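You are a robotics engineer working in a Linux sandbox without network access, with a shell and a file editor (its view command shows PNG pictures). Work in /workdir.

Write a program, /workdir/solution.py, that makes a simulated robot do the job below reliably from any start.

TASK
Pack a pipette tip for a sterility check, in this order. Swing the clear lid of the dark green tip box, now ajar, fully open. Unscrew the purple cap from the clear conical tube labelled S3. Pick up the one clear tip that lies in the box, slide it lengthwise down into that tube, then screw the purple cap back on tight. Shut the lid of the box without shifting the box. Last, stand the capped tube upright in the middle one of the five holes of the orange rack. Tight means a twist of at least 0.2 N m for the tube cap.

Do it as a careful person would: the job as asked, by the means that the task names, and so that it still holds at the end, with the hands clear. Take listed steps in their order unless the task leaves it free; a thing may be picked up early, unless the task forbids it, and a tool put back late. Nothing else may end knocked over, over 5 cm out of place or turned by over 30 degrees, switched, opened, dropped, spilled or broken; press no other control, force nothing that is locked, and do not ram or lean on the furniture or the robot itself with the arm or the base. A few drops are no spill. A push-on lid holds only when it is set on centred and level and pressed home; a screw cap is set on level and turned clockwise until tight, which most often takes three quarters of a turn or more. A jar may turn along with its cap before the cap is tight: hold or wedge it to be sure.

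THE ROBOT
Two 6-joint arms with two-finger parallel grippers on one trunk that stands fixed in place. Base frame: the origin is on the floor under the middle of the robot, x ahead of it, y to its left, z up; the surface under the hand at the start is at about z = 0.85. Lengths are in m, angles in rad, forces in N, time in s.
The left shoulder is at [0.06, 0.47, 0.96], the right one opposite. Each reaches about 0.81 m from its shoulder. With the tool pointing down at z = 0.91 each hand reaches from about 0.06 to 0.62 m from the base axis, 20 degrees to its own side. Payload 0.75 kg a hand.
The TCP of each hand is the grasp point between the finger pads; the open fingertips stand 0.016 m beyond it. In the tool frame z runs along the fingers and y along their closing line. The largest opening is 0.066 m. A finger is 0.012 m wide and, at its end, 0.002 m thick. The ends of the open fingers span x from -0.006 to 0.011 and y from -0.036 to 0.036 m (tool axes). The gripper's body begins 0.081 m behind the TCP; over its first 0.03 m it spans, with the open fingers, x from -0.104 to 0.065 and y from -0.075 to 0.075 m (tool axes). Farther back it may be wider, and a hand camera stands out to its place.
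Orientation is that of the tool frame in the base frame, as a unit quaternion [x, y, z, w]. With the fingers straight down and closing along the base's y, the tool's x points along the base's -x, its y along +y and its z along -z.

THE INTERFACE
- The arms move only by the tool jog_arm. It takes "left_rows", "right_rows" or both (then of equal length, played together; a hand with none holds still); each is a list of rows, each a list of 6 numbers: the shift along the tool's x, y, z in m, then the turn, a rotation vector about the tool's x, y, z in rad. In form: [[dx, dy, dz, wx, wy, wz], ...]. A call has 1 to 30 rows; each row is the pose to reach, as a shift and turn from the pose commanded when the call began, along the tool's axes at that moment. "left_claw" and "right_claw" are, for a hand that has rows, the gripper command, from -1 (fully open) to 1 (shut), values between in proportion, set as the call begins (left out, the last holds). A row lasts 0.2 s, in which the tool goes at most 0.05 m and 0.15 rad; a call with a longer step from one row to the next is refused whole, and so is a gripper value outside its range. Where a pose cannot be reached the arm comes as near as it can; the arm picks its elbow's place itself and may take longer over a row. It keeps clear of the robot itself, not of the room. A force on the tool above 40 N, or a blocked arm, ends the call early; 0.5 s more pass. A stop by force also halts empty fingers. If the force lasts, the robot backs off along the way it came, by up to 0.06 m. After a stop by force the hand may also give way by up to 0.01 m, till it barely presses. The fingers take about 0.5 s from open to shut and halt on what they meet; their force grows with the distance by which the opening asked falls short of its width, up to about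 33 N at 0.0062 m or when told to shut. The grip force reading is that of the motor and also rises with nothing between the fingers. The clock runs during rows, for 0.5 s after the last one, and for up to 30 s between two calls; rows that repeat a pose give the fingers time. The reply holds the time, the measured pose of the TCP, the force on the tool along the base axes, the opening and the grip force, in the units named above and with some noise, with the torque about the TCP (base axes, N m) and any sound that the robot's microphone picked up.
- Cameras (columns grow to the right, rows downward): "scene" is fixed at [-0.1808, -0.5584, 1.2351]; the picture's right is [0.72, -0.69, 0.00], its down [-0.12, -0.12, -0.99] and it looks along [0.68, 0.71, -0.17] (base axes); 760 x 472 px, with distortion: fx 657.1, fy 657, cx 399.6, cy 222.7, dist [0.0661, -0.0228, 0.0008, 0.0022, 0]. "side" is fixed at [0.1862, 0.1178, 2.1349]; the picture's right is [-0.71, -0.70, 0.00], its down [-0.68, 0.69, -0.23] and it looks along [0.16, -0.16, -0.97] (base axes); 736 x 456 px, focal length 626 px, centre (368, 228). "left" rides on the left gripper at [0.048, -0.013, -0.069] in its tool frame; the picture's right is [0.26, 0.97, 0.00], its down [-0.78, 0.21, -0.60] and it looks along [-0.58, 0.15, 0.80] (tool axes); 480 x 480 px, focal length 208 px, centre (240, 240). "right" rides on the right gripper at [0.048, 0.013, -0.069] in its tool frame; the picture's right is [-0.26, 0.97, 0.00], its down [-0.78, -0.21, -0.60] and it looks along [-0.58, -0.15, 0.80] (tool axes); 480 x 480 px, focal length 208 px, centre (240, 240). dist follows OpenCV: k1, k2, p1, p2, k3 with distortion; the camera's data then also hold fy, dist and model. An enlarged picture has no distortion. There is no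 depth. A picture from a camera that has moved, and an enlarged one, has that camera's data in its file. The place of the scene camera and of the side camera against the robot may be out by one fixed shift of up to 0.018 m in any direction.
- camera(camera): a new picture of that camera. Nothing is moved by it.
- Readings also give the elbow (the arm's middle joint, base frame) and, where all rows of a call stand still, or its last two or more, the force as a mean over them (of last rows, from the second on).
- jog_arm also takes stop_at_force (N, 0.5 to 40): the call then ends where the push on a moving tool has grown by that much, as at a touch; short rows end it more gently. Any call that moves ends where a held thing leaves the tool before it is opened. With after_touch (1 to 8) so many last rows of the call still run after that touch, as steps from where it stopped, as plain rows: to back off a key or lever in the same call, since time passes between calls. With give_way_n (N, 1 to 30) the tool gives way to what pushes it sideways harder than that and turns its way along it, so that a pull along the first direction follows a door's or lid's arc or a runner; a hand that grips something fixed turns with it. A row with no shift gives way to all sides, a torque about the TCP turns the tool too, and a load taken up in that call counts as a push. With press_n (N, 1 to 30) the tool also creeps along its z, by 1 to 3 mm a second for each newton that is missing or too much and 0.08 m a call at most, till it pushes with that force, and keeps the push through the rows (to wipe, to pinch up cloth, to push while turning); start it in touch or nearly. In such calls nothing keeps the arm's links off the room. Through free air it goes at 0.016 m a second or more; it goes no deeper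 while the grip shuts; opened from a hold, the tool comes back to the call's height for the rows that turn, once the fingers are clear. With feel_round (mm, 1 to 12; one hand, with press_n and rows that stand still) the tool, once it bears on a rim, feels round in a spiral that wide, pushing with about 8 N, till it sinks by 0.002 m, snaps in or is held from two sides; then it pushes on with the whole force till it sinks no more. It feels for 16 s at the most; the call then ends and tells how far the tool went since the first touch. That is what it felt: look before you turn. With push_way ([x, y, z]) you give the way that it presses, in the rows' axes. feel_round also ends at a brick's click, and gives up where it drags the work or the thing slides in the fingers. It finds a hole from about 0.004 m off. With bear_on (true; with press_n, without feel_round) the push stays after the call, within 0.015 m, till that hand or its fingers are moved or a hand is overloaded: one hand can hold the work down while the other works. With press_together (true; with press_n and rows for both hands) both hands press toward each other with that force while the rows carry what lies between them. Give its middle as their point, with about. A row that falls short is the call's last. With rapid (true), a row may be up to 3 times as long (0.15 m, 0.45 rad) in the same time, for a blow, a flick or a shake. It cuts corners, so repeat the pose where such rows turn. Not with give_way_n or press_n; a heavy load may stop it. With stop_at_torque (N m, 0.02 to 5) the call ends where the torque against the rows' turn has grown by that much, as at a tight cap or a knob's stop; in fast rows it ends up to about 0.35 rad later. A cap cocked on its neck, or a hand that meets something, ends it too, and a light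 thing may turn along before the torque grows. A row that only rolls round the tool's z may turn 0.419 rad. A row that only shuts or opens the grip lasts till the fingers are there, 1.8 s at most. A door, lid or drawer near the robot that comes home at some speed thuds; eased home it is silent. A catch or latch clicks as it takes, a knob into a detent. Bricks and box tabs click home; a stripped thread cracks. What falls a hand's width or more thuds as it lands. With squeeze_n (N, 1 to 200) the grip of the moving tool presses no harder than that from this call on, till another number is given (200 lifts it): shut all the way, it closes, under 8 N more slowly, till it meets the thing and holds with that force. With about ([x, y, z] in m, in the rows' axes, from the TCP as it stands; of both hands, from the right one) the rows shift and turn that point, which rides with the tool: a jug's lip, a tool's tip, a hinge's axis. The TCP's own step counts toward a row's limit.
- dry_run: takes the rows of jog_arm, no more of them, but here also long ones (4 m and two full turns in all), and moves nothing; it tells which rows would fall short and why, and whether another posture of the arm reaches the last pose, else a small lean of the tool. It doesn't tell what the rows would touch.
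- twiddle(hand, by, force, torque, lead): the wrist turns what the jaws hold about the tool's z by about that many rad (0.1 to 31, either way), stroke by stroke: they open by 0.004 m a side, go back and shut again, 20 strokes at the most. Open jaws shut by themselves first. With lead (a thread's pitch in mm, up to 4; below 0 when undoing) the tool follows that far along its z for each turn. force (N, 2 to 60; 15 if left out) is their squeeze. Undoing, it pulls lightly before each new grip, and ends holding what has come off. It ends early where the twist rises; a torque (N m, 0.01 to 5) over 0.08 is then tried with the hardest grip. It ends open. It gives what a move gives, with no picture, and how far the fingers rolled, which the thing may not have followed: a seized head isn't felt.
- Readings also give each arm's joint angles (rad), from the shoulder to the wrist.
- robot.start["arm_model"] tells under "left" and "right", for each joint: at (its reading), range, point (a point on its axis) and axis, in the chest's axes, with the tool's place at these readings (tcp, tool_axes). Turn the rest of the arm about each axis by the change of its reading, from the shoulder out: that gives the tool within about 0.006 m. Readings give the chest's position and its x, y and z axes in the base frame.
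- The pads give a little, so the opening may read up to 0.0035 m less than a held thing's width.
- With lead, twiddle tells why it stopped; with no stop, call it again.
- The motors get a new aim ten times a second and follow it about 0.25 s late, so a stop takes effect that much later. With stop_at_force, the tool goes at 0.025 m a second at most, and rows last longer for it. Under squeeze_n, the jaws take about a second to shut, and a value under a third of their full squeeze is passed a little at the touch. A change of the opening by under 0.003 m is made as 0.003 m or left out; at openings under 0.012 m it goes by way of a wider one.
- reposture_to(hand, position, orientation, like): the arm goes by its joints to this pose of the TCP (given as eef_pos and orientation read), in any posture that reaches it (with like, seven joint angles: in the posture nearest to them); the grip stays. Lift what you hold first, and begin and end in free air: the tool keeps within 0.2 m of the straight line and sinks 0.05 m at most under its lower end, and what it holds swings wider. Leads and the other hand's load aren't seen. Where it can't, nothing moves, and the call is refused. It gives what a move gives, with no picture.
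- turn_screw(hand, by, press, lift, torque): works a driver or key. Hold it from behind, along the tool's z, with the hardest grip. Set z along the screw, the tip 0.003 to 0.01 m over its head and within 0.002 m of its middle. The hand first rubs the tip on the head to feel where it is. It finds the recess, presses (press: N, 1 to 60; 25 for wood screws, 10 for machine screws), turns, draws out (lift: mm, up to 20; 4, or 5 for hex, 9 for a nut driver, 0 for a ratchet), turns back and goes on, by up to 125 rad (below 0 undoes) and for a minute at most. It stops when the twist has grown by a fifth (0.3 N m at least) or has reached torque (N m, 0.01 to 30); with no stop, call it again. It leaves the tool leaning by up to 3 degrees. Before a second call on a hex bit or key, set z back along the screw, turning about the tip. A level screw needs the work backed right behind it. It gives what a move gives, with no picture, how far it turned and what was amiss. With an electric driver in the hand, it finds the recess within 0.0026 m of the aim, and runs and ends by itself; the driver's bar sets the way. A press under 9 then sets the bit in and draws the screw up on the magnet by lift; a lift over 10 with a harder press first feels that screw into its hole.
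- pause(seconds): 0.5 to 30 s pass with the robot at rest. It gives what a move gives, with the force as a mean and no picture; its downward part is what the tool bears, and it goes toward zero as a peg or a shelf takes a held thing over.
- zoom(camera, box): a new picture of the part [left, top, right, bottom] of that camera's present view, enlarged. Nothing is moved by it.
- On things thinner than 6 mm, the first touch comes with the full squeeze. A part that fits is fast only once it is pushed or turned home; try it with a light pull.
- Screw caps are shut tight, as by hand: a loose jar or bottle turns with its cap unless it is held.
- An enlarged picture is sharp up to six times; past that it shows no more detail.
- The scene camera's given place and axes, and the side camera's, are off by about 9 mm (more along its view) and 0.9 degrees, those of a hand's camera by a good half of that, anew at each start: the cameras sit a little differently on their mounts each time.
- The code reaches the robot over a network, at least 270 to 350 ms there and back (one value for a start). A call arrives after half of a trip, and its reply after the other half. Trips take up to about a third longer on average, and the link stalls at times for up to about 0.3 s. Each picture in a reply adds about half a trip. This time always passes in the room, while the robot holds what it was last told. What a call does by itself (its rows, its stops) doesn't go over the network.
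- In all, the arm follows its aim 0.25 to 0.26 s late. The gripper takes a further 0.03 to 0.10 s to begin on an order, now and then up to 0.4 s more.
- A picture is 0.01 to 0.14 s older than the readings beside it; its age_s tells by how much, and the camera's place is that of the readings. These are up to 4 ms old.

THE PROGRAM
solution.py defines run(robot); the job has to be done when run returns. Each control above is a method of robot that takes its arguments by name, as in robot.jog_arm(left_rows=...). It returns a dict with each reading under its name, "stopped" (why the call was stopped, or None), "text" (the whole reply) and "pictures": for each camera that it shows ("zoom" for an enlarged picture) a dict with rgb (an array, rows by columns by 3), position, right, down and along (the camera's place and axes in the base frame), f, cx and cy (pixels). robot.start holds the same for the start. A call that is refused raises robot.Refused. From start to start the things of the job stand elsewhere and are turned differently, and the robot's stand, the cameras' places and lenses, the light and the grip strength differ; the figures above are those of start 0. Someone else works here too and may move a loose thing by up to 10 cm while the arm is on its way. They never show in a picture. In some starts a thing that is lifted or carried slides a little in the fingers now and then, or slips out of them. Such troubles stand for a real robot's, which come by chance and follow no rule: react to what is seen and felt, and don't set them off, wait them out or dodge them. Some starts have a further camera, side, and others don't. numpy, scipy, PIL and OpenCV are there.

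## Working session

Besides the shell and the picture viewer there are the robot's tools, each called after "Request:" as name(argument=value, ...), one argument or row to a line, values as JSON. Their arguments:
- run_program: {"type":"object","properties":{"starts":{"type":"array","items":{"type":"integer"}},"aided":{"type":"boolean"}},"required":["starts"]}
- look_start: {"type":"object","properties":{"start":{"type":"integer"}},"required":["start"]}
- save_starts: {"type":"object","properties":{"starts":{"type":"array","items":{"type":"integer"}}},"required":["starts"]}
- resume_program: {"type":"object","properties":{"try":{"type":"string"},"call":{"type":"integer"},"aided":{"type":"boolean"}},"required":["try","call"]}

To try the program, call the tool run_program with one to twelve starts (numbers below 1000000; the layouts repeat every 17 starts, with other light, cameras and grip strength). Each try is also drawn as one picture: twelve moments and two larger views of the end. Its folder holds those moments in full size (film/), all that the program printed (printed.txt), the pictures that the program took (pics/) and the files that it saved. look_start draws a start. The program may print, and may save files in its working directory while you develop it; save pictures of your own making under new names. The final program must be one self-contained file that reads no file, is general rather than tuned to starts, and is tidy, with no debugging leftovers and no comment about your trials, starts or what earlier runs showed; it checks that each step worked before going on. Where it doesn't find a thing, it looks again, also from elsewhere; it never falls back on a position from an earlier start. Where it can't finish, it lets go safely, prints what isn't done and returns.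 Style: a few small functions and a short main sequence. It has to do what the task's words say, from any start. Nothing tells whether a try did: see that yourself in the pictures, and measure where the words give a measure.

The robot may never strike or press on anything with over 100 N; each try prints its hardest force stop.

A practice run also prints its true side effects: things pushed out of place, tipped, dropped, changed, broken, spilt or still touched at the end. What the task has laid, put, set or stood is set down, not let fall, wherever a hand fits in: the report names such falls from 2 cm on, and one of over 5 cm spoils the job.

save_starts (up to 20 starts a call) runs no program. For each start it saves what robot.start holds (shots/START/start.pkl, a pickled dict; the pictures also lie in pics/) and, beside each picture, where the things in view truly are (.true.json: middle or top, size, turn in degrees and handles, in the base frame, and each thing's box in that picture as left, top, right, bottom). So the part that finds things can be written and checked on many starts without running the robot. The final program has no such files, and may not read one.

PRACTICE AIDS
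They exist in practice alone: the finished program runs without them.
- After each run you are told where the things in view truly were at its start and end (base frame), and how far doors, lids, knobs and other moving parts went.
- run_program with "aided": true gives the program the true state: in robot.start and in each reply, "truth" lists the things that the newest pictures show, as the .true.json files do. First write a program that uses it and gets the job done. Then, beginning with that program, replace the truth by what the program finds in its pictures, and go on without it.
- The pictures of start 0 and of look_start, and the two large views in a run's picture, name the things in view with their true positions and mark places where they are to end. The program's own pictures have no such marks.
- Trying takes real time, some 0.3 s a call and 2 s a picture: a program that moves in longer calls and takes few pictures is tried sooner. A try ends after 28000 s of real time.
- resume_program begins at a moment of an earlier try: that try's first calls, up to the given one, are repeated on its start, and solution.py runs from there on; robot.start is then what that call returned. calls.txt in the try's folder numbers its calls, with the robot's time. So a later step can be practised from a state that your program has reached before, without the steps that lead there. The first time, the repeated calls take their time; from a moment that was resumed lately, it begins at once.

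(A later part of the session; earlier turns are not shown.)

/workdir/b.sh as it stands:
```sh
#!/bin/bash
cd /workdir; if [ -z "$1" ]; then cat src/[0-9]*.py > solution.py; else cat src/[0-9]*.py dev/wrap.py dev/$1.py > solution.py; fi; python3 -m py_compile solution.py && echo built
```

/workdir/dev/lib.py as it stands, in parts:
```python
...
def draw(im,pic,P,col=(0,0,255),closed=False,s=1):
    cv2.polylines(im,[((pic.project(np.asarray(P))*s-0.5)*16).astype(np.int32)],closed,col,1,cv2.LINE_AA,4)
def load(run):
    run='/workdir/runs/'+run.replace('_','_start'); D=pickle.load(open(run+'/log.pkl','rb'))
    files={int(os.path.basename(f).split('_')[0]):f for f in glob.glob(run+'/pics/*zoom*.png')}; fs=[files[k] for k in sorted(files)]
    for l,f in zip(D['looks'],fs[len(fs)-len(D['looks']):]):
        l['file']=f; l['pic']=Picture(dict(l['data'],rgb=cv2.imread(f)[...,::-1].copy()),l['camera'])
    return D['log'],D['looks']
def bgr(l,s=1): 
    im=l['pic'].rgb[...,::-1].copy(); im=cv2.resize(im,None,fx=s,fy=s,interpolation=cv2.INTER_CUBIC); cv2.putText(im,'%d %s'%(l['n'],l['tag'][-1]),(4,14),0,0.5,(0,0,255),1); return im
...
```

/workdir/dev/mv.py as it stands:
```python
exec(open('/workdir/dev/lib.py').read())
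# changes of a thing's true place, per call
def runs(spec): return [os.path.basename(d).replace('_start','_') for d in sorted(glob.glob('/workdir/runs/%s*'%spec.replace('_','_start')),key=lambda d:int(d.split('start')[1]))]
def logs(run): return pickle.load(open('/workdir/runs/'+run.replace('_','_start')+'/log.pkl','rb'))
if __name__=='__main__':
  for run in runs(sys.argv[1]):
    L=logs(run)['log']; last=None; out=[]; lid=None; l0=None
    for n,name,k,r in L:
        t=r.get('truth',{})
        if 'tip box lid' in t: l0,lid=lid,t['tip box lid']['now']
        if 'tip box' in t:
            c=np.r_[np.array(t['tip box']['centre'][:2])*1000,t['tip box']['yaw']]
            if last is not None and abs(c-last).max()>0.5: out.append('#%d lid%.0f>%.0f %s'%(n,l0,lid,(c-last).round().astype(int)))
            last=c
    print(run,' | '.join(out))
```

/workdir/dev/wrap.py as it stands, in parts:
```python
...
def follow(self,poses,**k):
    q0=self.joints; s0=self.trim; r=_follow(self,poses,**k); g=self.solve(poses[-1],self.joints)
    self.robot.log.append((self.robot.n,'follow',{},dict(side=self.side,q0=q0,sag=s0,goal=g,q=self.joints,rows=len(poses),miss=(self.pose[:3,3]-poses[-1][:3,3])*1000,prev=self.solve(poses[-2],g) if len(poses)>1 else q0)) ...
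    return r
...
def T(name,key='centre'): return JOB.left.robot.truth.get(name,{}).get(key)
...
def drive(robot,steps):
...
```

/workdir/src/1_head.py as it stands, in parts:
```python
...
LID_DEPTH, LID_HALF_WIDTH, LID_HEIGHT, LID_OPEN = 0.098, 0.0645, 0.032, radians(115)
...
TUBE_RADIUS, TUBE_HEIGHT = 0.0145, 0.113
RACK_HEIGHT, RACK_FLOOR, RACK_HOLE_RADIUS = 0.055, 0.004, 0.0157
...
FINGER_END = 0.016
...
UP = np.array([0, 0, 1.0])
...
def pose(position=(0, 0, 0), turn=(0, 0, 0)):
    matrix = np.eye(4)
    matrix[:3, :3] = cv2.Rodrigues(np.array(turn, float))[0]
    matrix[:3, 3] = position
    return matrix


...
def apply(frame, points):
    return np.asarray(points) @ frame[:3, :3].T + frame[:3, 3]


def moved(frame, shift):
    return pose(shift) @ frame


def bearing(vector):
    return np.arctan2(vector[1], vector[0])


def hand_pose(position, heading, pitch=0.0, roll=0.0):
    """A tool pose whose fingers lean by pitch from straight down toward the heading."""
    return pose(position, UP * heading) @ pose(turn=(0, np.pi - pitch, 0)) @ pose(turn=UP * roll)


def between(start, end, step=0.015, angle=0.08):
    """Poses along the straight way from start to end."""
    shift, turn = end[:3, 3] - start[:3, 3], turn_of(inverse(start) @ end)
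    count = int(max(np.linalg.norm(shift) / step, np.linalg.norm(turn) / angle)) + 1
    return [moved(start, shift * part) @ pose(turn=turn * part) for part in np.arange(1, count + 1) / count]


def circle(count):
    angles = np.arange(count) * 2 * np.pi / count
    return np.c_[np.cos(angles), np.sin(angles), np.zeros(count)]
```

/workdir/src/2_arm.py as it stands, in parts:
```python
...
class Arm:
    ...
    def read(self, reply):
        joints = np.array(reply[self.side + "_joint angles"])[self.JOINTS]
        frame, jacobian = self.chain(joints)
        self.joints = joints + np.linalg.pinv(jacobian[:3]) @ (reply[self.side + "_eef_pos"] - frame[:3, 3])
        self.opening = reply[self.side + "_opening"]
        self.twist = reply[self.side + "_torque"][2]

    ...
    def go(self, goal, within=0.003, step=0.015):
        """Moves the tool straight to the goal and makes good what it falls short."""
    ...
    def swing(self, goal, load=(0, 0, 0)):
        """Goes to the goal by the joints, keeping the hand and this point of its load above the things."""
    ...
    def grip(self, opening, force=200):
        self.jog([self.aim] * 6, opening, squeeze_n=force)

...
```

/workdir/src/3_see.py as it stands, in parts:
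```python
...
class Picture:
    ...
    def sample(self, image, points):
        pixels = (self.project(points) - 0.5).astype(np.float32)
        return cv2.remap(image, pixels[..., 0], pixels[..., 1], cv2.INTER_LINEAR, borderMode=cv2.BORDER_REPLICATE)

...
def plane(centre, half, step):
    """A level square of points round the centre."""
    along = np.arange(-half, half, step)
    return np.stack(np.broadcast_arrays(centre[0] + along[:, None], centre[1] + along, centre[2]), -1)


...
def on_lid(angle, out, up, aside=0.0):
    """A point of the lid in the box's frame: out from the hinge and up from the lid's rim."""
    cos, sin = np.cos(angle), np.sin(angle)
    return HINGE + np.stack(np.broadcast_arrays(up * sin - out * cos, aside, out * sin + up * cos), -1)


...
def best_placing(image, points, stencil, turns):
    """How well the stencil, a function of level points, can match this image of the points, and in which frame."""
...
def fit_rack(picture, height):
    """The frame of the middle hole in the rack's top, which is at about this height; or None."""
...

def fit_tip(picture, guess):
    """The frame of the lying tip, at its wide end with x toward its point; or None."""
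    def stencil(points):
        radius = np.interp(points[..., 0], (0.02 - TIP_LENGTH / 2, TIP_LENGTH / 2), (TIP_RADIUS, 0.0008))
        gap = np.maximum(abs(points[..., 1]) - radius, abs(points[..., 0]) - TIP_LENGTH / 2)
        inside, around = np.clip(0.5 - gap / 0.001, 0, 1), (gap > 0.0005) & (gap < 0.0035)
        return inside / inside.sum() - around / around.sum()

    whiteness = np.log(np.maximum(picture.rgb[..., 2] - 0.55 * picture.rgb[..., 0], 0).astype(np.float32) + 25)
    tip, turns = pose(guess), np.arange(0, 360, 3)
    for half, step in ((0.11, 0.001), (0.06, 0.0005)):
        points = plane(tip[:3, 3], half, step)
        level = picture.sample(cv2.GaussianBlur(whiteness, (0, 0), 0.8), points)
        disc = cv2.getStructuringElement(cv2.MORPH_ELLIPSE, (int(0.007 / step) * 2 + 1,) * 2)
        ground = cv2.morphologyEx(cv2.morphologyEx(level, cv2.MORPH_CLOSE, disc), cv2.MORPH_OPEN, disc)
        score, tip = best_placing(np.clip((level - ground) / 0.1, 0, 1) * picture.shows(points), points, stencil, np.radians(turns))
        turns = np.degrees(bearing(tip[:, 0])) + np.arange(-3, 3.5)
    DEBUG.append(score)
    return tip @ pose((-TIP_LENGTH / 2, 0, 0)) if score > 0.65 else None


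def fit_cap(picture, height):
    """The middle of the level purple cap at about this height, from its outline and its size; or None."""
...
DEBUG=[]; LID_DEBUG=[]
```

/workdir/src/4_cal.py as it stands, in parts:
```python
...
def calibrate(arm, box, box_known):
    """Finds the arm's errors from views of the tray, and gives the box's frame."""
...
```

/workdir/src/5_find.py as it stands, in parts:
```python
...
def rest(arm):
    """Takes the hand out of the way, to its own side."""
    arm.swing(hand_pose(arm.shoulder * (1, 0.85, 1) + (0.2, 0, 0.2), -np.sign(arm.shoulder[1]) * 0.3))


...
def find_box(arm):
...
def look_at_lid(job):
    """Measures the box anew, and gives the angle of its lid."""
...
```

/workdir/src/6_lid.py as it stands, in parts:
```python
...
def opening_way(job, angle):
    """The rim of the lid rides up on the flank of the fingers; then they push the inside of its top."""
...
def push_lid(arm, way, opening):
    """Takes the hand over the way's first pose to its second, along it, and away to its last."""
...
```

```bash
cd /workdir; for r in 014_3:262:273 014_5:272:287 014_6:296:307 014_9:284:295; do IFS=: read a b c <<< $r; echo $a; python3 dev/tr.py $a $b $c tube,cap | grep -v -e zoom -e "{" | sed -e 's/jog_ar l t=[0-9]* //; s/ Tz=.*q6=[-0-9.]*//; s/ y[-0-9.]* / /g' | awk '/miss/{printf "%s\n",$0; next}{printf "%s",$0}' | tail -7; echo; done
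```

```text
014_3
263 rows=9 p=[0.3067 0.0689 1.0378] op=0.0338 F=[ 2 -3  0] tube[0.305, 0.063, 0.973] t0 cap[0.306, 0.064, 1.027] t0     miss [ 0.6  1.5 -0.1]
264 rows=19 p=[0.4621 0.0651 1.0387] op=0.0338 F=[ 1 -1  0] tube[0.461, 0.06, 0.975] t1 cap[0.461, 0.06, 1.029] t1     miss [-0.5  0.3 -0.1]
267 rows=5 p=[0.4633 0.0643 1.0298] op=0.0338 F=[ 6 -6  2] tube[0.462, 0.059, 0.966] t1 cap[0.462, 0.06, 1.02] t1     miss [ 0.6 -0.5 -1. ]
268 rows=4 p=[0.4623 0.0639 1.0301] op=0.0338 F=[ 13 -14   8] tube[0.461, 0.059, 0.966] t1 cap[0.462, 0.059, 1.02] t1     miss [-0.4 -0.9 -0.7]
269 rows=4 p=[0.4621 0.0649 1.0313] op=0.0338 F=[ 7 -6  2] tube[0.461, 0.06, 0.967] t1 cap[0.461, 0.06, 1.021] t1     miss [-0.6  0.1  0.5]
271 rows=12 p=[0.4625 0.0648 1.0251] op=0.0338 F=[ 11 -10  12] tube[0.462, 0.059, 0.961] t1 cap[0.462, 0.06, 1.015] t1     miss [-0.3 -0.1 10.4]
272 rows=14 p=[0.4672 0.0617 1.0249] op=0.0338 F=[-3  3 -2] tube[0.465, 0.057, 0.961] t2 cap[0.466, 0.056, 1.015] t2273 rows=7 p=[0.4664 0.0627 1.0806] op=0.0338 F=[ 2  0 -1] tube[0.465, 0.058, 1.017] t1 cap[0.466, 0.057, 1.071] t1     miss [-0.3  1.1  5.7]

014_5
272 rows=17 p=[0.5121 0.1155 1.036 ] op=0.0337 F=[ 9 -6  3] tube[0.513, 0.11, 0.975] t0 cap[0.514, 0.11, 1.029] t0     miss [1.4 0.2 0.3]
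275 rows=6 p=[0.5099 0.1151 1.0261] op=0.0337 F=[-1  1 -2] tube[0.51, 0.109, 0.965] t1 cap[0.511, 0.11, 1.019] t1     miss [-1.  -0.3 -1.6]
276 rows=4 p=[0.5114 0.1149 1.029 ] op=0.0337 F=[ 8 -7  4] tube[0.512, 0.109, 0.968] t0 cap[0.512, 0.109, 1.022] t0     miss [ 0.5 -0.5  1.3]
277 rows=4 p=[0.5109 0.1154 1.0276] op=0.0337 F=[ 1  0 -3] tube[0.512, 0.11, 0.966] t0 cap[0.512, 0.11, 1.02] t0     miss [ 0.  -0.  -0.1]
279 rows=11 p=[0.5129 0.1139 1.0223] op=0.0337 F=[ 2 -1  2] tube[0.513, 0.108, 0.961] t1 cap[0.514, 0.108, 1.015] t1     miss [ 1.7 -1.8 10.6]
280 rows=14 p=[0.5235 0.1196 1.0169] op=0.0340 F=[11 -3 25] tube[0.518, 0.11, 0.959] t7 cap[0.524, 0.113, 1.012] t7     miss [11.6  2.9 45.3]
281 rows=13 p=[0.5224 0.1196 1.0168] op=0.0340 F=[ 6  1 26] tube[0.517, 0.11, 0.959] t7 cap[0.523, 0.113, 1.012] t7     miss [10.5  3.  45.2]

014_6
296 rows=6 p=[ 0.2704 -0.0908  0.966 ] op=0.0334 F=[ 3 -6  0] tube[0.271, -0.094, 0.907] t0 cap[0.271, -0.094, 0.961] t0297 rows=5 p=[ 0.2695 -0.0904  0.9789] op=0.0334 F=[-1  3 -3] tube[0.27, -0.094, 0.92] t0 cap[0.27, -0.093, 0.974] t0     miss [-0.5  0.6  0.9]
298 rows=24 p=[0.2708 0.1124 0.98  ] op=0.0334 F=[ 4 -7  3] tube[0.272, 0.109, 0.921] t1 cap[0.272, 0.109, 0.975] t1     miss [-0.2 -1.7  1.7]
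299 rows=9 p=[0.2722 0.1136 1.0345] op=0.0334 F=[ 1  0 -2] tube[0.274, 0.111, 0.975] t0 cap[0.274, 0.111, 1.029] t0     miss [ 1.3 -0.1 -0.8]
300 rows=22 p=[0.4599 0.1129 1.0337] op=0.0334 F=[-10   8  -8] tube[0.462, 0.111, 0.974] t0 cap[0.462, 0.111, 1.028] t0     miss [-1.3  1.1 -1.4]
303 rows=5 p=[0.4621 0.1116 1.0272] op=0.0334 F=[-2  2 -4] tube[0.464, 0.109, 0.967] t0 cap[0.464, 0.109, 1.021] t0     miss [ 0.9 -0.3  0.1]
305 rows=12 p=[0.4628 0.1094 1.0215] op=0.0334 F=[ 11 -11  12] tube[0.465, 0.107, 0.961] t0 cap[0.465, 0.107, 1.015] t0     miss [ 1.6 -2.5 10.4]
306 rows=14 p=[0.4663 0.1059 1.0212] op=0.0334 F=[-6  6 -4] tube[0.467, 0.105, 0.962] t3 cap[0.469, 0.103, 1.016] t3307 rows=7 p=[0.4647 0.1072 1.0768] op=0.0334 F=[-2  0 -5] tube[0.466, 0.106, 1.017] t2 cap[0.467, 0.104, 1.071] t2     miss [-1.7  1.6  5.6]

014_9
284 rows=6 p=[ 0.3188 -0.0558  0.9756] op=0.0336 F=[ 2 -5  0] tube[0.323, -0.045, 0.907] t1 cap[0.324, -0.045, 0.961] t1285 rows=5 p=[ 0.3184 -0.0541  0.9884] op=0.0336 F=[-1  5 -4] tube[0.322, -0.044, 0.92] t1 cap[0.323, -0.043, 0.974] t1     miss [-0.4  1.7  0.8]
286 rows=19 p=[0.3238 0.1016 0.9869] op=0.0336 F=[ 6 -9  4] tube[0.327, 0.111, 0.919] t1 cap[0.327, 0.111, 0.973] t1     miss [ 0.1 -2.5  0.2]
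287 rows=9 p=[0.3243 0.1048 1.0421] op=0.0336 F=[ 2 -1 -2] tube[0.327, 0.113, 0.974] t1 cap[0.328, 0.114, 1.028] t1     miss [0.6 0.5 0.3]
288 rows=17 p=[0.4604 0.1022 1.0426] op=0.0336 F=[ 2 -2  0] tube[0.462, 0.109, 0.975] t1 cap[0.462, 0.11, 1.029] t1     miss [-0.1  0.   0.2]
291 rows=6 p=[0.4603 0.1015 1.0345] op=0.0336 F=[-2  2 -3] tube[0.462, 0.108, 0.967] t1 cap[0.462, 0.109, 1.021] t1     miss [-0.2 -0.7  0.1]
293 rows=12 p=[0.4614 0.1013 1.0286] op=0.0336 F=[ 3 -3  7] tube[0.462, 0.108, 0.961] t1 cap[0.464, 0.109, 1.015] t1     miss [ 1.  -0.9 10. ]
294 rows=13 p=[0.4679 0.1006 1.0279] op=0.0336 F=[-4  3 -2] tube[0.466, 0.108, 0.96] t5 cap[0.471, 0.107, 1.014] t5295 rows=7 p=[0.4666 0.1011 1.0844] op=0.0336 F=[-11  11 -10] tube[0.465, 0.108, 1.017] t5 cap[0.469, 0.108, 1.071] t5     miss [-1.2  0.3  6.5]
```

```bash
cd /workdir; python3 - <<'E'
exec(open('/workdir/dev/lib.py').read())
ims=[]
for s in (0,3,5,6,7,14):
    L,looks=load('014_%d'%s); ls=[l for l in looks if l['tag'][-1]=='stand_tube_in_rack']
    ims+=[bgr(ls[0]),bgr(ls[2])]
im=np.vstack([np.hstack(ims[i:i+4]) for i in range(0,12,4)]); cv2.imwrite('v/a.png',cv2.resize(im,None,fx=0.8,fy=0.8,interpolation=cv2.INTER_AREA))
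E
```

```text
(no output)
```

View /workdir/v/a.png

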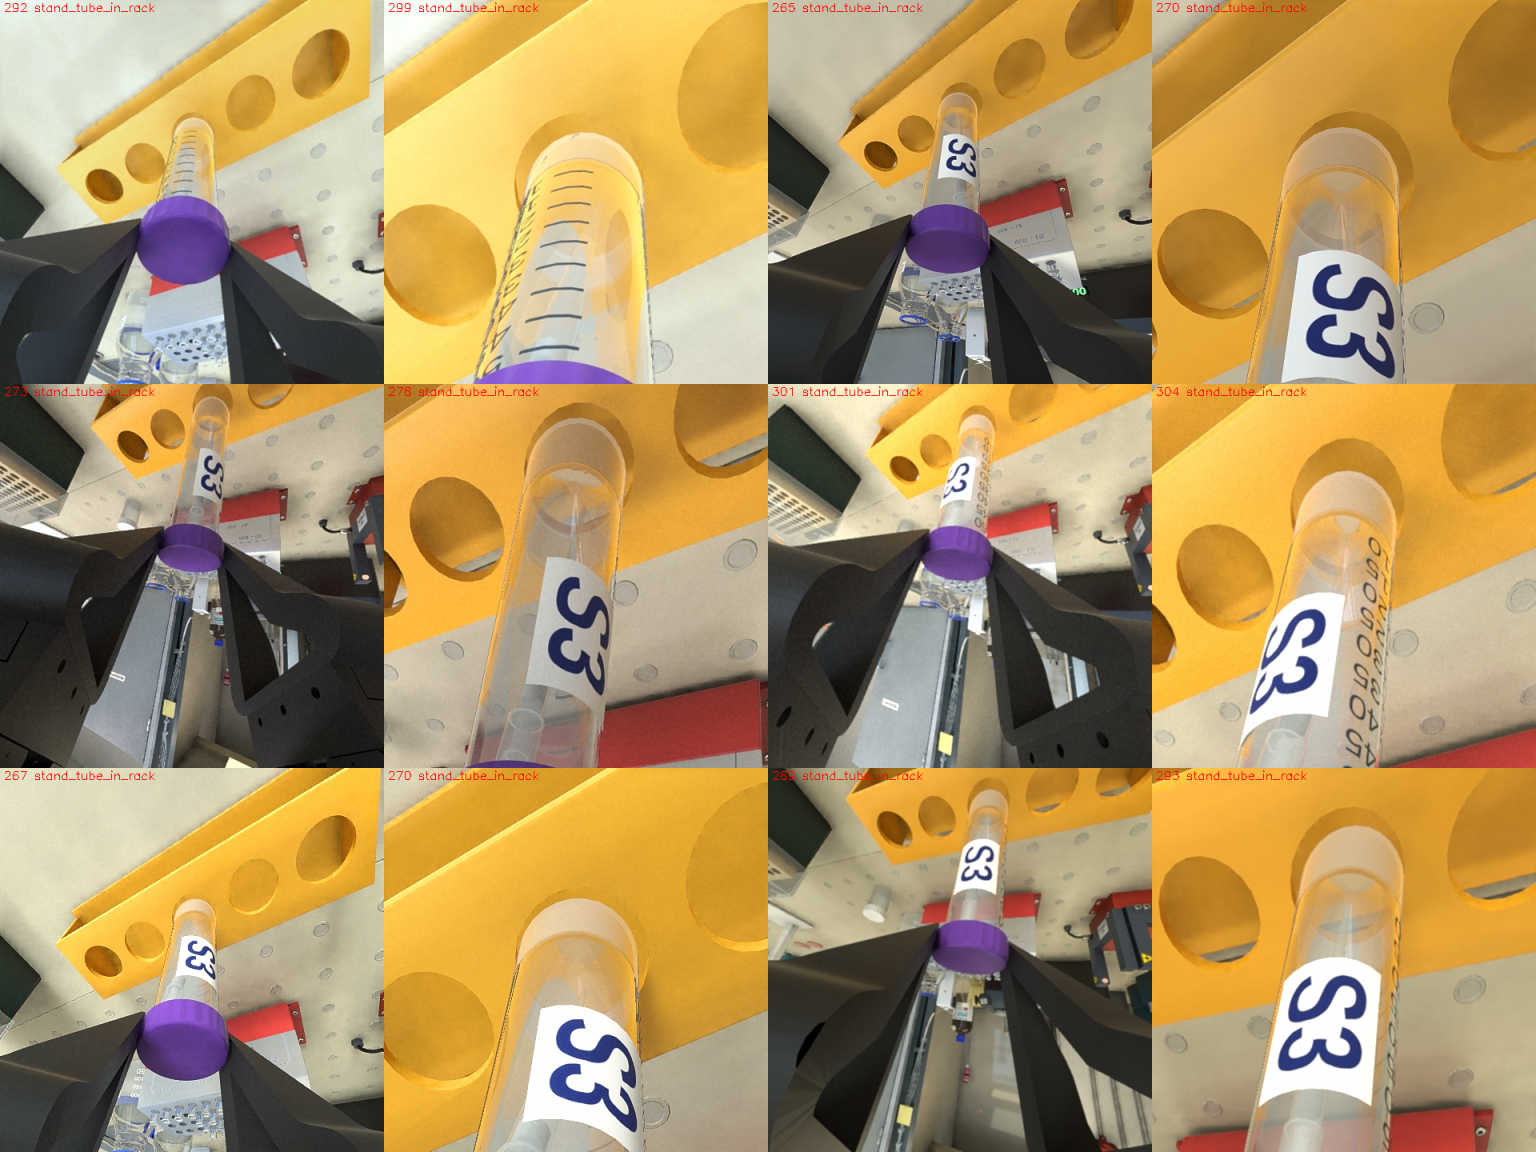

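```bash
cd /workdir; cat > dev/x6.py <<'E'
def bx(): return np.r_[np.array(T('tip box')[:2])*1000,T('tip box','yaw')]
def variant(job,name,outs,step,heading=72,pitch=70,op=0.066,lead=(0.004,0.009),ys=(-0.047,-0.053),chunks=0):
    arm=job.right
    for _ in range(3):
        a=look_at_lid(job)
        if a>radians(110): break
        push_lid(arm,*opening_way(job,a))
    angles=np.linspace(LID_OPEN,radians(50),14); d=np.degrees(angles)
    sweep=on_lid(angles,np.interp(d,(50,85,100,115),outs[::-1]),LID_HEIGHT+np.interp(d,(50,115),lead),np.linspace(*ys,14))
    entry=sweep[0]+(0.025,0,0)
    way=[job.box@hand_pose(p,radians(heading),radians(pitch))@pose((-0.003,op/2,-FINGER_END)) for p in (entry+UP*0.06,entry,*sweep,sweep[-1]+(0.005,0,0.05))]
    arm.grip(op); arm.swing(moved(way[0],UP*0.015)); arm.go(way[0]); arm.go(way[1],0.002,0.01); b=bx(); out=[]
    if chunks:
        for g in way[2:-1]:
            arm.follow(between(arm.pose,g,step)); out.append('%.0f:%s/%s'%(T('tip box lid','now'),(bx()-b).astype(int),T('tip box','tilt')))
    else:
        arm.follow(between(way[1],way[2],0.006)+[s for p,q in zip(way[2:-2:2],way[4:-1:2]) for s in between(p,q,step)]+[way[-2]])
    arm.go(way[-1],0.02); arm.grip(0.066); print(name,(bx()-b).round(),T('tip box lid','now'),' '.join(out).replace('[ ','[').replace('  ',' '))
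def setup(job):
    rest(job.left); job.box=calibrate(job.right,find_box(job.right),False); job.cap=apply(job.box,(-0.1,0.15,0.02))
def tests(job):
    variant(job,'steps',(0.085,)*4,0.004,chunks=1)
    variant(job,'const',(0.085,)*4,0.006)
    variant(job,'fast',(0.085,)*4,0.02)
    variant(job,'inward',(0.09,0.09,0.083,0.07),0.006)
    variant(job,'h85',(0.085,)*4,0.006,85,78,lead=(0.002,0.003),ys=(-0.035,-0.035))
    variant(job,'h85shut',(0.085,)*4,0.006,85,78,0,lead=(0.012,0.018),ys=(-0.04,-0.05))
def run(robot): drive(robot,[(setup,'right'),(tests,'right')])
E
./b.sh x6
```

```text
built
```

Request:
run_program(
  starts=[8,13],
  aided=true,
)

```text
start 8: the program ran to its end; ended at 425 s after 207 calls; force stops 0; side effects: tip box was pushed out of place; picture: runs/015_start8/film.png
truly, at the start (base frame, m): tip box lid middle [0.437, -0.15, 0.972], turned to 29.8 degrees (shut 0.0, open 115.0); sample tube middle [0.37, 0.057, 0.906], turned -26.0 degrees; fresh pipette tip middle [0.399, -0.194, 0.943], turned 8.0 degrees; tube rack hole 3 top [0.463, 0.11, 0.854], turned -90.0 degrees; tube cap middle [0.37, 0.057, 0.96], turned -26.0 degrees; tip box middle [0.42, -0.15, 0.895], turned -90.0 degrees; dispensing stand middle [0.41, 0.725, 0.98], turned -90.0 degrees; sample pot cap middle [0.569, -0.096, 0.901], turned -90.0 degrees; tube rack middle [0.463, 0.11, 0.877], turned -90.0 degrees; sample pot middle [0.569, -0.096, 0.877], turned -90.0 degrees; glass vial middle [0.62, -0.011, 0.943], turned -77.0 degrees; glass vial middle [0.62, 0.005, 0.943], turned -64.0 degrees; glass vial middle [0.62, 0.021, 0.943], turned -101.0 degrees
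truly, at the end (base frame, m): tip box lid middle [0.407, -0.147, 0.982], turned to 57.8 degrees (shut 0.0, open 115.0); sample tube middle [0.37, 0.057, 0.906], turned -26.0 degrees; fresh pipette tip middle [0.331, -0.158, 0.943], turned -18.0 degrees; tube rack hole 3 top [0.463, 0.11, 0.854], turned -90.0 degrees; tip box middle [0.37, -0.128, 0.895], turned -117.0 degrees; sample pot cap middle [0.569, -0.096, 0.901], turned -90.0 degrees; tube cap middle [0.37, 0.057, 0.96], turned -26.0 degrees; sample pot middle [0.569, -0.096, 0.877], turned -90.0 degrees; hand pipette middle [0.59, -0.45, 0.985], turned -90.0 degrees; glass vial middle [0.62, -0.011, 0.943], turned -77.0 degrees; glass vial middle [0.62, 0.005, 0.943], turned -64.0 degrees; glass bottle middle [0.664, -0.077, 0.921], turned -86.0 degrees; glass vial middle [0.62, 0.021, 0.943], turned -101.0 degrees; glass vial middle [0.62, 0.037, 0.943], turned -88.0 degrees; pipette stand middle [0.59, -0.45, 0.959], turned -90.0 degrees; glass vial middle [0.62, 0.053, 0.943], turned -75.0 degrees
truly, parts that move: tip box lid turns from 0 (shut) to 115 (open) degrees: 29.8 at the start, 29.8 to 115 on the way, 57.8 at the end
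==setup #25
steps [-10.   2.  -5.] 55.3 114:[-2 1 0]/0 112:[-4 2 -1]/0 108:[-5 2 -1]/0 104:[-6 2 -2]/0 100:[-6 2 -2]/0 96:[-7 2 -2]/0 92:[-7 3 -3]/0 88:[-8 2 -3]/0 82:[-9 2 -4]/0 78:[-9 2 -4]/0 74:[-10  2 -4]/0 69:[-10  2 -4]/0 61:[-10  2 -4]/0 56:[-10  2 -5]/0
const [-7.  1. -4.] 54.4 
fast [-16.   7.  -9.] 64.4 
inward [-8.  6. -4.] 59.6 
h85 [-4.  2. -2.] 50.5 
h85shut [-7.  5. -3.] 57.8 
==tests #207

start 13: the program ran to its end; ended at 420 s after 203 calls; force stops 0; side effects: tip box was pushed out of place; picture: runs/015_start13/film.png
truly, at the start (base frame, m): tip box lid middle [0.437, -0.15, 0.972], turned to 29.8 degrees (shut 0.0, open 115.0); sample tube middle [0.291, 0.011, 0.906], turned -99.0 degrees; fresh pipette tip middle [0.399, -0.194, 0.943], turned 8.0 degrees; tube rack hole 3 top [0.463, 0.11, 0.854], turned -90.0 degrees; tube cap middle [0.291, 0.011, 0.96], turned -99.0 degrees; tip box middle [0.42, -0.15, 0.895], turned -90.0 degrees; pipette plunger middle [0.59, -0.45, 1.096], slid to -0.0 (shut 0.0, open 0.014); dispensing stand middle [0.41, 0.725, 0.98], turned -90.0 degrees; hand pipette middle [0.59, -0.45, 0.985], turned -90.0 degrees; sample pot cap middle [0.569, -0.096, 0.901], turned -90.0 degrees; sample pot middle [0.569, -0.096, 0.877], turned -90.0 degrees
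truly, at the end (base frame, m): tip box lid middle [0.406, -0.147, 0.982], turned to 56.7 degrees (shut 0.0, open 115.0); sample tube middle [0.291, 0.011, 0.906], turned -99.0 degrees; fresh pipette tip middle [0.33, -0.159, 0.943], turned -19.0 degrees; tube rack hole 3 top [0.463, 0.11, 0.854], turned -90.0 degrees; tip box middle [0.369, -0.129, 0.895], turned -116.0 degrees; tube cap middle [0.291, 0.011, 0.96], turned -99.0 degrees; sample pot cap middle [0.569, -0.096, 0.901], turned -90.0 degrees; sample pot middle [0.569, -0.096, 0.877], turned -90.0 degrees; pipette plunger middle [0.59, -0.45, 1.096], slid to -0.0 (shut 0.0, open 0.014); hand pipette middle [0.59, -0.45, 0.985], turned -90.0 degrees; glass vial middle [0.62, -0.011, 0.943], turned -77.0 degrees; glass vial middle [0.62, 0.005, 0.943], turned -64.0 degrees; glass bottle middle [0.664, -0.077, 0.921], turned -86.0 degrees; glass vial middle [0.62, 0.021, 0.943], turned -101.0 degrees; pipette stand middle [0.59, -0.45, 0.959], turned -90.0 degrees; glass vial middle [0.62, 0.037, 0.943], turned -88.0 degrees
truly, parts that move: tip box lid turns from 0 (shut) to 115 (open) degrees: 29.8 at the start, 29.8 to 115 on the way, 56.7 at the end; pipette plunger slides from 0 (shut) to 14 (open) mm: -0 at the start, -0 to -0 on the way, -0 at the end
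==setup #29
steps [-9.  1. -4.] 56.5 114:[-2 1 0]/0 110:[-3 1 0]/0 107:[-4 1 -1]/0 103:[-4 1 -1]/0 99:[-6 2 -2]/0 96:[-7 2 -2]/0 92:[-8 2 -3]/0 87:[-8 2 -3]/0 82:[-8 2 -3]/0 78:[-9 2 -4]/0 73:[-9 1 -4]/0 68:[-9 1 -4]/0 61:[-9 1 -4]/0 57:[-9 1 -4]/0
const [-7.  0. -4.] 53.0 
fast [-8.  2. -4.] 54.1 
inward [-12.   8.  -7.] 61.5 
h85 [-5.  4. -2.] 50.8 
h85shut [-7.  6. -3.] 56.7 
==tests #203
```

```bash
cd /workdir; python3 - <<'E'
p='/workdir/src/3_see.py'; s=open(p).read()
s=s.replace('''def fit_tip(picture''','''def fit_foot(picture, guess):
    """The middle of the tube's whitish foot over the orange rack, at the height of the guess; or None."""
    away = picture.camera[:2, 3] - guess[:2]

    def stencil(points):
        distance = np.linalg.norm(points, axis=-1)
        gap = (TUBE_RADIUS - distance) / 0.0008
        return gap * np.exp(-gap ** 2 / 2) * (points[..., 0] > 0.1 * distance)

    points = plane(guess, 0.035, 0.0004)
    level = picture.sample(picture.rgb[..., 2] / (picture.rgb[..., 0] + np.float32(10)), points)
    contrast = np.clip(level - cv2.GaussianBlur(level, (0, 0), 3), -0.04, 0.04) / 0.04
    score, foot = best_placing(contrast, points, stencil, [bearing(away)])
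    DEBUG.append(score)
    return foot[:3, 3] if score > 0.8 else None


def fit_tip(picture''')
open(p,'w').write(s)
E
cat > dev/t11.py <<'E'
__name__='x'; exec(open('/workdir/dev/mv.py').read())
ims=[]
for run in runs(sys.argv[1]):
    L,looks=load(run); ls=[l for l in looks if l['tag'][-1]=='stand_tube_in_rack']
    rack=[fit_rack(l['pic'],l['job']['box'][2,3]-0.035) for l in looks if 'find_rack' in l['tag'] and l['tag'][-1]=='spot'][0]
    l=ls[2]; pic=l['pic']; bench=l['job']['box'][2,3]-0.09
    grip=[x for x in looks if x['n']<l['n'] and 'take_cap' in x['tag']][-1]
    cap0=fit_cap(grip['pic'],bench+0.11)
    g=rack[:3,3]+UP*0.004; DEBUG.clear(); f=fit_foot(pic,g)
    t=l['truth']; c,u=np.array(t['tube cap']['centre']),np.array(t['sample tube']['centre']); tf=u-(c-u)*1.046
    print(run,'score %.2f'%DEBUG[0],'off',None if f is None else ((f-g)*1000).round(1)[:2],'true',((tf-np.array(t['tube rack hole 3']['top']) if 'tube rack hole 3' in t else tf-np.array(t['tube rack']['centre']))*1000).round(1)[:2],'z %.4f'%tf[2],'rack z %.4f cap0 %.4f'%(rack[2,3]-bench,cap0[2]-bench))
    im=bgr(l); draw(im,pic,circle(40)*RACK_HOLE_RADIUS+rack[:3,3],(255,0,0),True)
    if f is not None: draw(im,pic,circle(40)*TUBE_RADIUS+f,(0,0,255),True)
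    ims.append(im[:320,80:400])
cv2.imwrite('v/a.png',np.vstack([np.hstack(ims[i:i+4]) for i in range(0,12,4)]))
E
python3 dev/t11.py 014
```

```text
014_0 score 1.81 off [2.2 1. ] true [0. 1.] z 0.9115 rack z 0.0553 cap0 0.1093
014_1 score 1.73 off [0.6 0.2] true [-1.  2.] z 0.9105 rack z 0.0551 cap0 0.1083
014_3 score 1.74 off [-0.6 -1.4] true [-2.  0.] z 0.9105 rack z 0.0540 cap0 0.1095
014_5 score 1.63 off [-0.6 -0.2] true [-1.  0.] z 0.9095 rack z 0.0546 cap0 0.1092
014_6 score 1.83 off [ 3.  -1.4] true [ 3. -1.] z 0.9105 rack z 0.0557 cap0 0.1087
014_7 score 1.83 off [ 1.  -0.6] true [-1. -1.] z 0.9085 rack z 0.0534 cap0 0.1081
014_8 score 1.55 off [0.6 1. ] true [0. 1.] z 0.9105 rack z 0.0545 cap0 0.1086
014_9 score 1.87 off [-1.  -2.2] true [-3. -2.] z 0.9105 rack z 0.0546 cap0 0.1094
014_11 score 1.85 off [0.2 0.2] true [-1.  0.] z 0.9095 rack z 0.0536 cap0 0.1094
014_13 score 1.78 off [-1.4 -0.6] true [-2.  0.] z 0.9105 rack z 0.0534 cap0 0.1085
014_14 score 1.86 off [0.6 1.4] true [0. 2.] z 0.9105 rack z 0.0564 cap0 0.1087
014_15 score 1.83 off [ 0.2 -0.6] true [-1.  0.] z 0.9115 rack z 0.0545 cap0 0.1088
```

View /workdir/v/a.png

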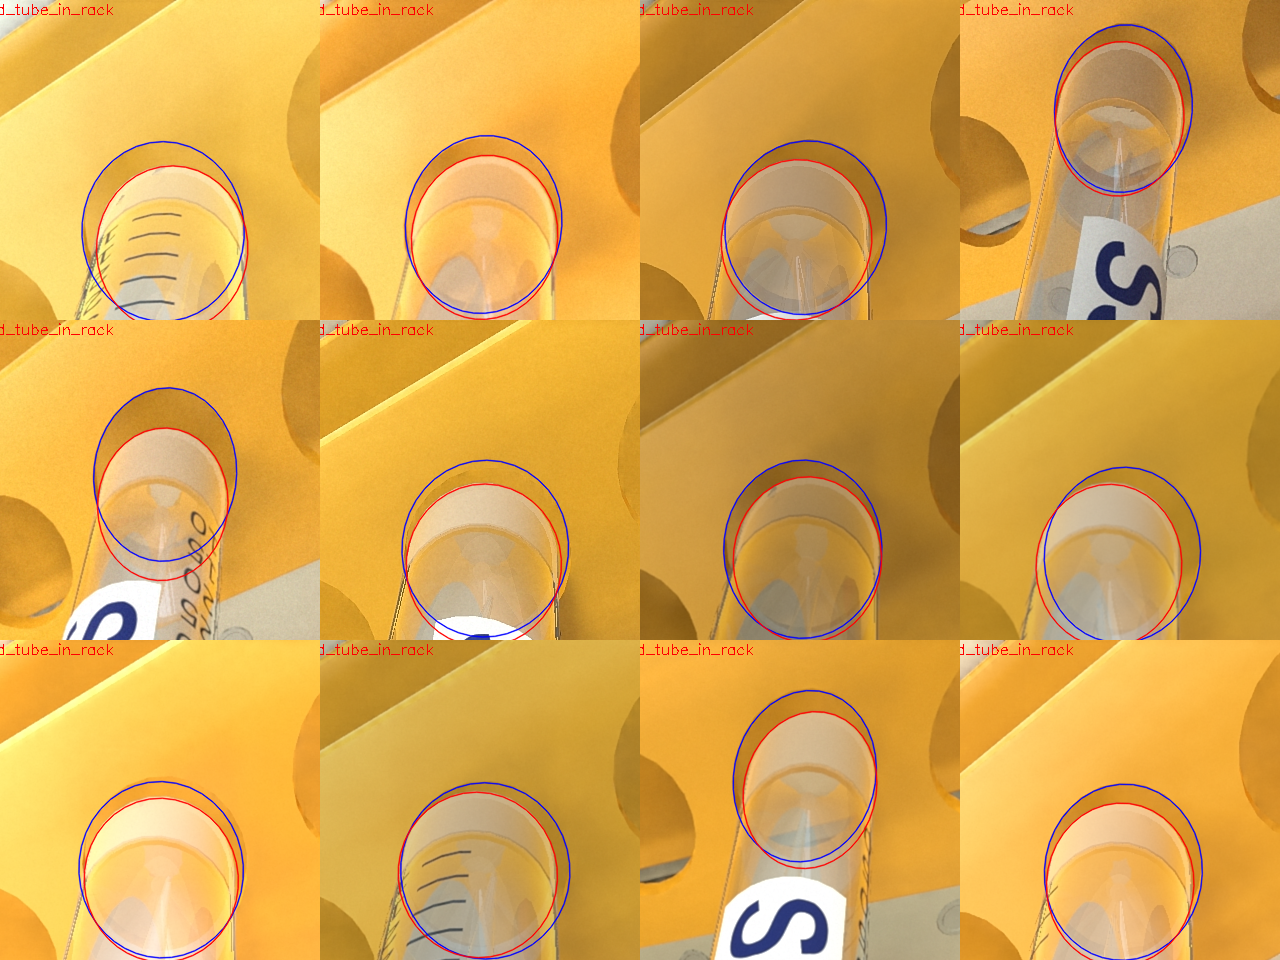

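```bash
cd /workdir; cat > dev/t12.py <<'E'
__name__='x'; exec(open('/workdir/dev/mv.py').read())
ims=[]
for run in runs(sys.argv[1]):
    L,looks=load(run); l=[l for l in looks if l['tag'][-1]=='pack_tip'][0]; t=l['truth']; J=l['job']
    tip=l['other']@J['held']; seat=apply(l['tool'],J['seat_in_hand'])
    l2=[l for l in looks if l['tag'][-1]=='set_cap_on_tube'][-1]; t2=l2['truth']
    print(run,'tip tilt',t['fresh pipette tip']['tilt'],'tip-tube',((np.array(t['fresh pipette tip']['centre'])-t['sample tube']['centre'])*1000).round(),'model',((apply(tip,(0.044,0,0))-seat)*1000).round()+(0,0,54),'| cap-tube',((np.array(t2['tube cap']['centre'])-t2['sample tube']['centre'])*1000).round(),t2['tube cap']['tilt'],t2['sample tube']['tilt'],'tube z',t2['sample tube']['centre'][2])
    im=bgr(l); draw(im,l['pic'],apply(tip,[(0,0,0),(0.088,0,0)])); ims.append(im)
cv2.imwrite('v/a.png',cv2.resize(np.vstack([np.hstack(ims[i:i+4]) for i in range(0,12,4)]),None,fx=0.75,fy=0.75,interpolation=cv2.INTER_AREA))
E
python3 dev/t12.py 014
```

```text
014_0 tip tilt 175 tip-tube [  1.   2. 115.] model [  0.   0. 119.] | cap-tube [ 0.  0. 68.] 0 1 tube z 0.907
014_1 tip tilt 176 tip-tube [  1.  -1. 119.] model [  1.  -1. 122.] | cap-tube [-2. -3. 69.] 0 1 tube z 0.907
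014_3 tip tilt 177 tip-tube [ -1.  -1. 119.] model [ -1.   0. 121.] | cap-tube [ 0. -1. 69.] 0 0 tube z 0.907
014_5 tip tilt 178 tip-tube [  1.   2. 116.] model [ -1.   1. 121.] | cap-tube [ 2. -3. 69.] 0 0 tube z 0.907
014_6 tip tilt 177 tip-tube [  2.   1. 117.] model [  0.   0. 120.] | cap-tube [ 0.  0. 70.] 0 1 tube z 0.907
014_7 tip tilt 177 tip-tube [  2.  -3. 118.] model [  1.   0. 121.] | cap-tube [ 1. -3. 68.] 0 1 tube z 0.907
014_8 tip tilt 177 tip-tube [  1.   1. 120.] model [  0.   0. 123.] | cap-tube [ 1. -1. 69.] 0 0 tube z 0.907
014_9 tip tilt 179 tip-tube [  0.  -5. 118.] model [  1.   0. 121.] | cap-tube [ 0. -5. 68.] 0 1 tube z 0.907
014_11 tip tilt 178 tip-tube [  0.   1. 117.] model [  0.   0. 119.] | cap-tube [-1.  0. 70.] 0 1 tube z 0.907
014_13 tip tilt 176 tip-tube [  1.   2. 119.] model [  0.   0. 122.] | cap-tube [-1.  0. 68.] 1 1 tube z 0.908
014_14 tip tilt 178 tip-tube [ -1.   1. 115.] model [  1.   1. 120.] | cap-tube [ 0.  0. 70.] 0 0 tube z 0.907
014_15 tip tilt 179 tip-tube [ -1.  -1. 116.] model [  0.   0. 121.] | cap-tube [ 0.  1. 68.] 0 0 tube z 0.907
```

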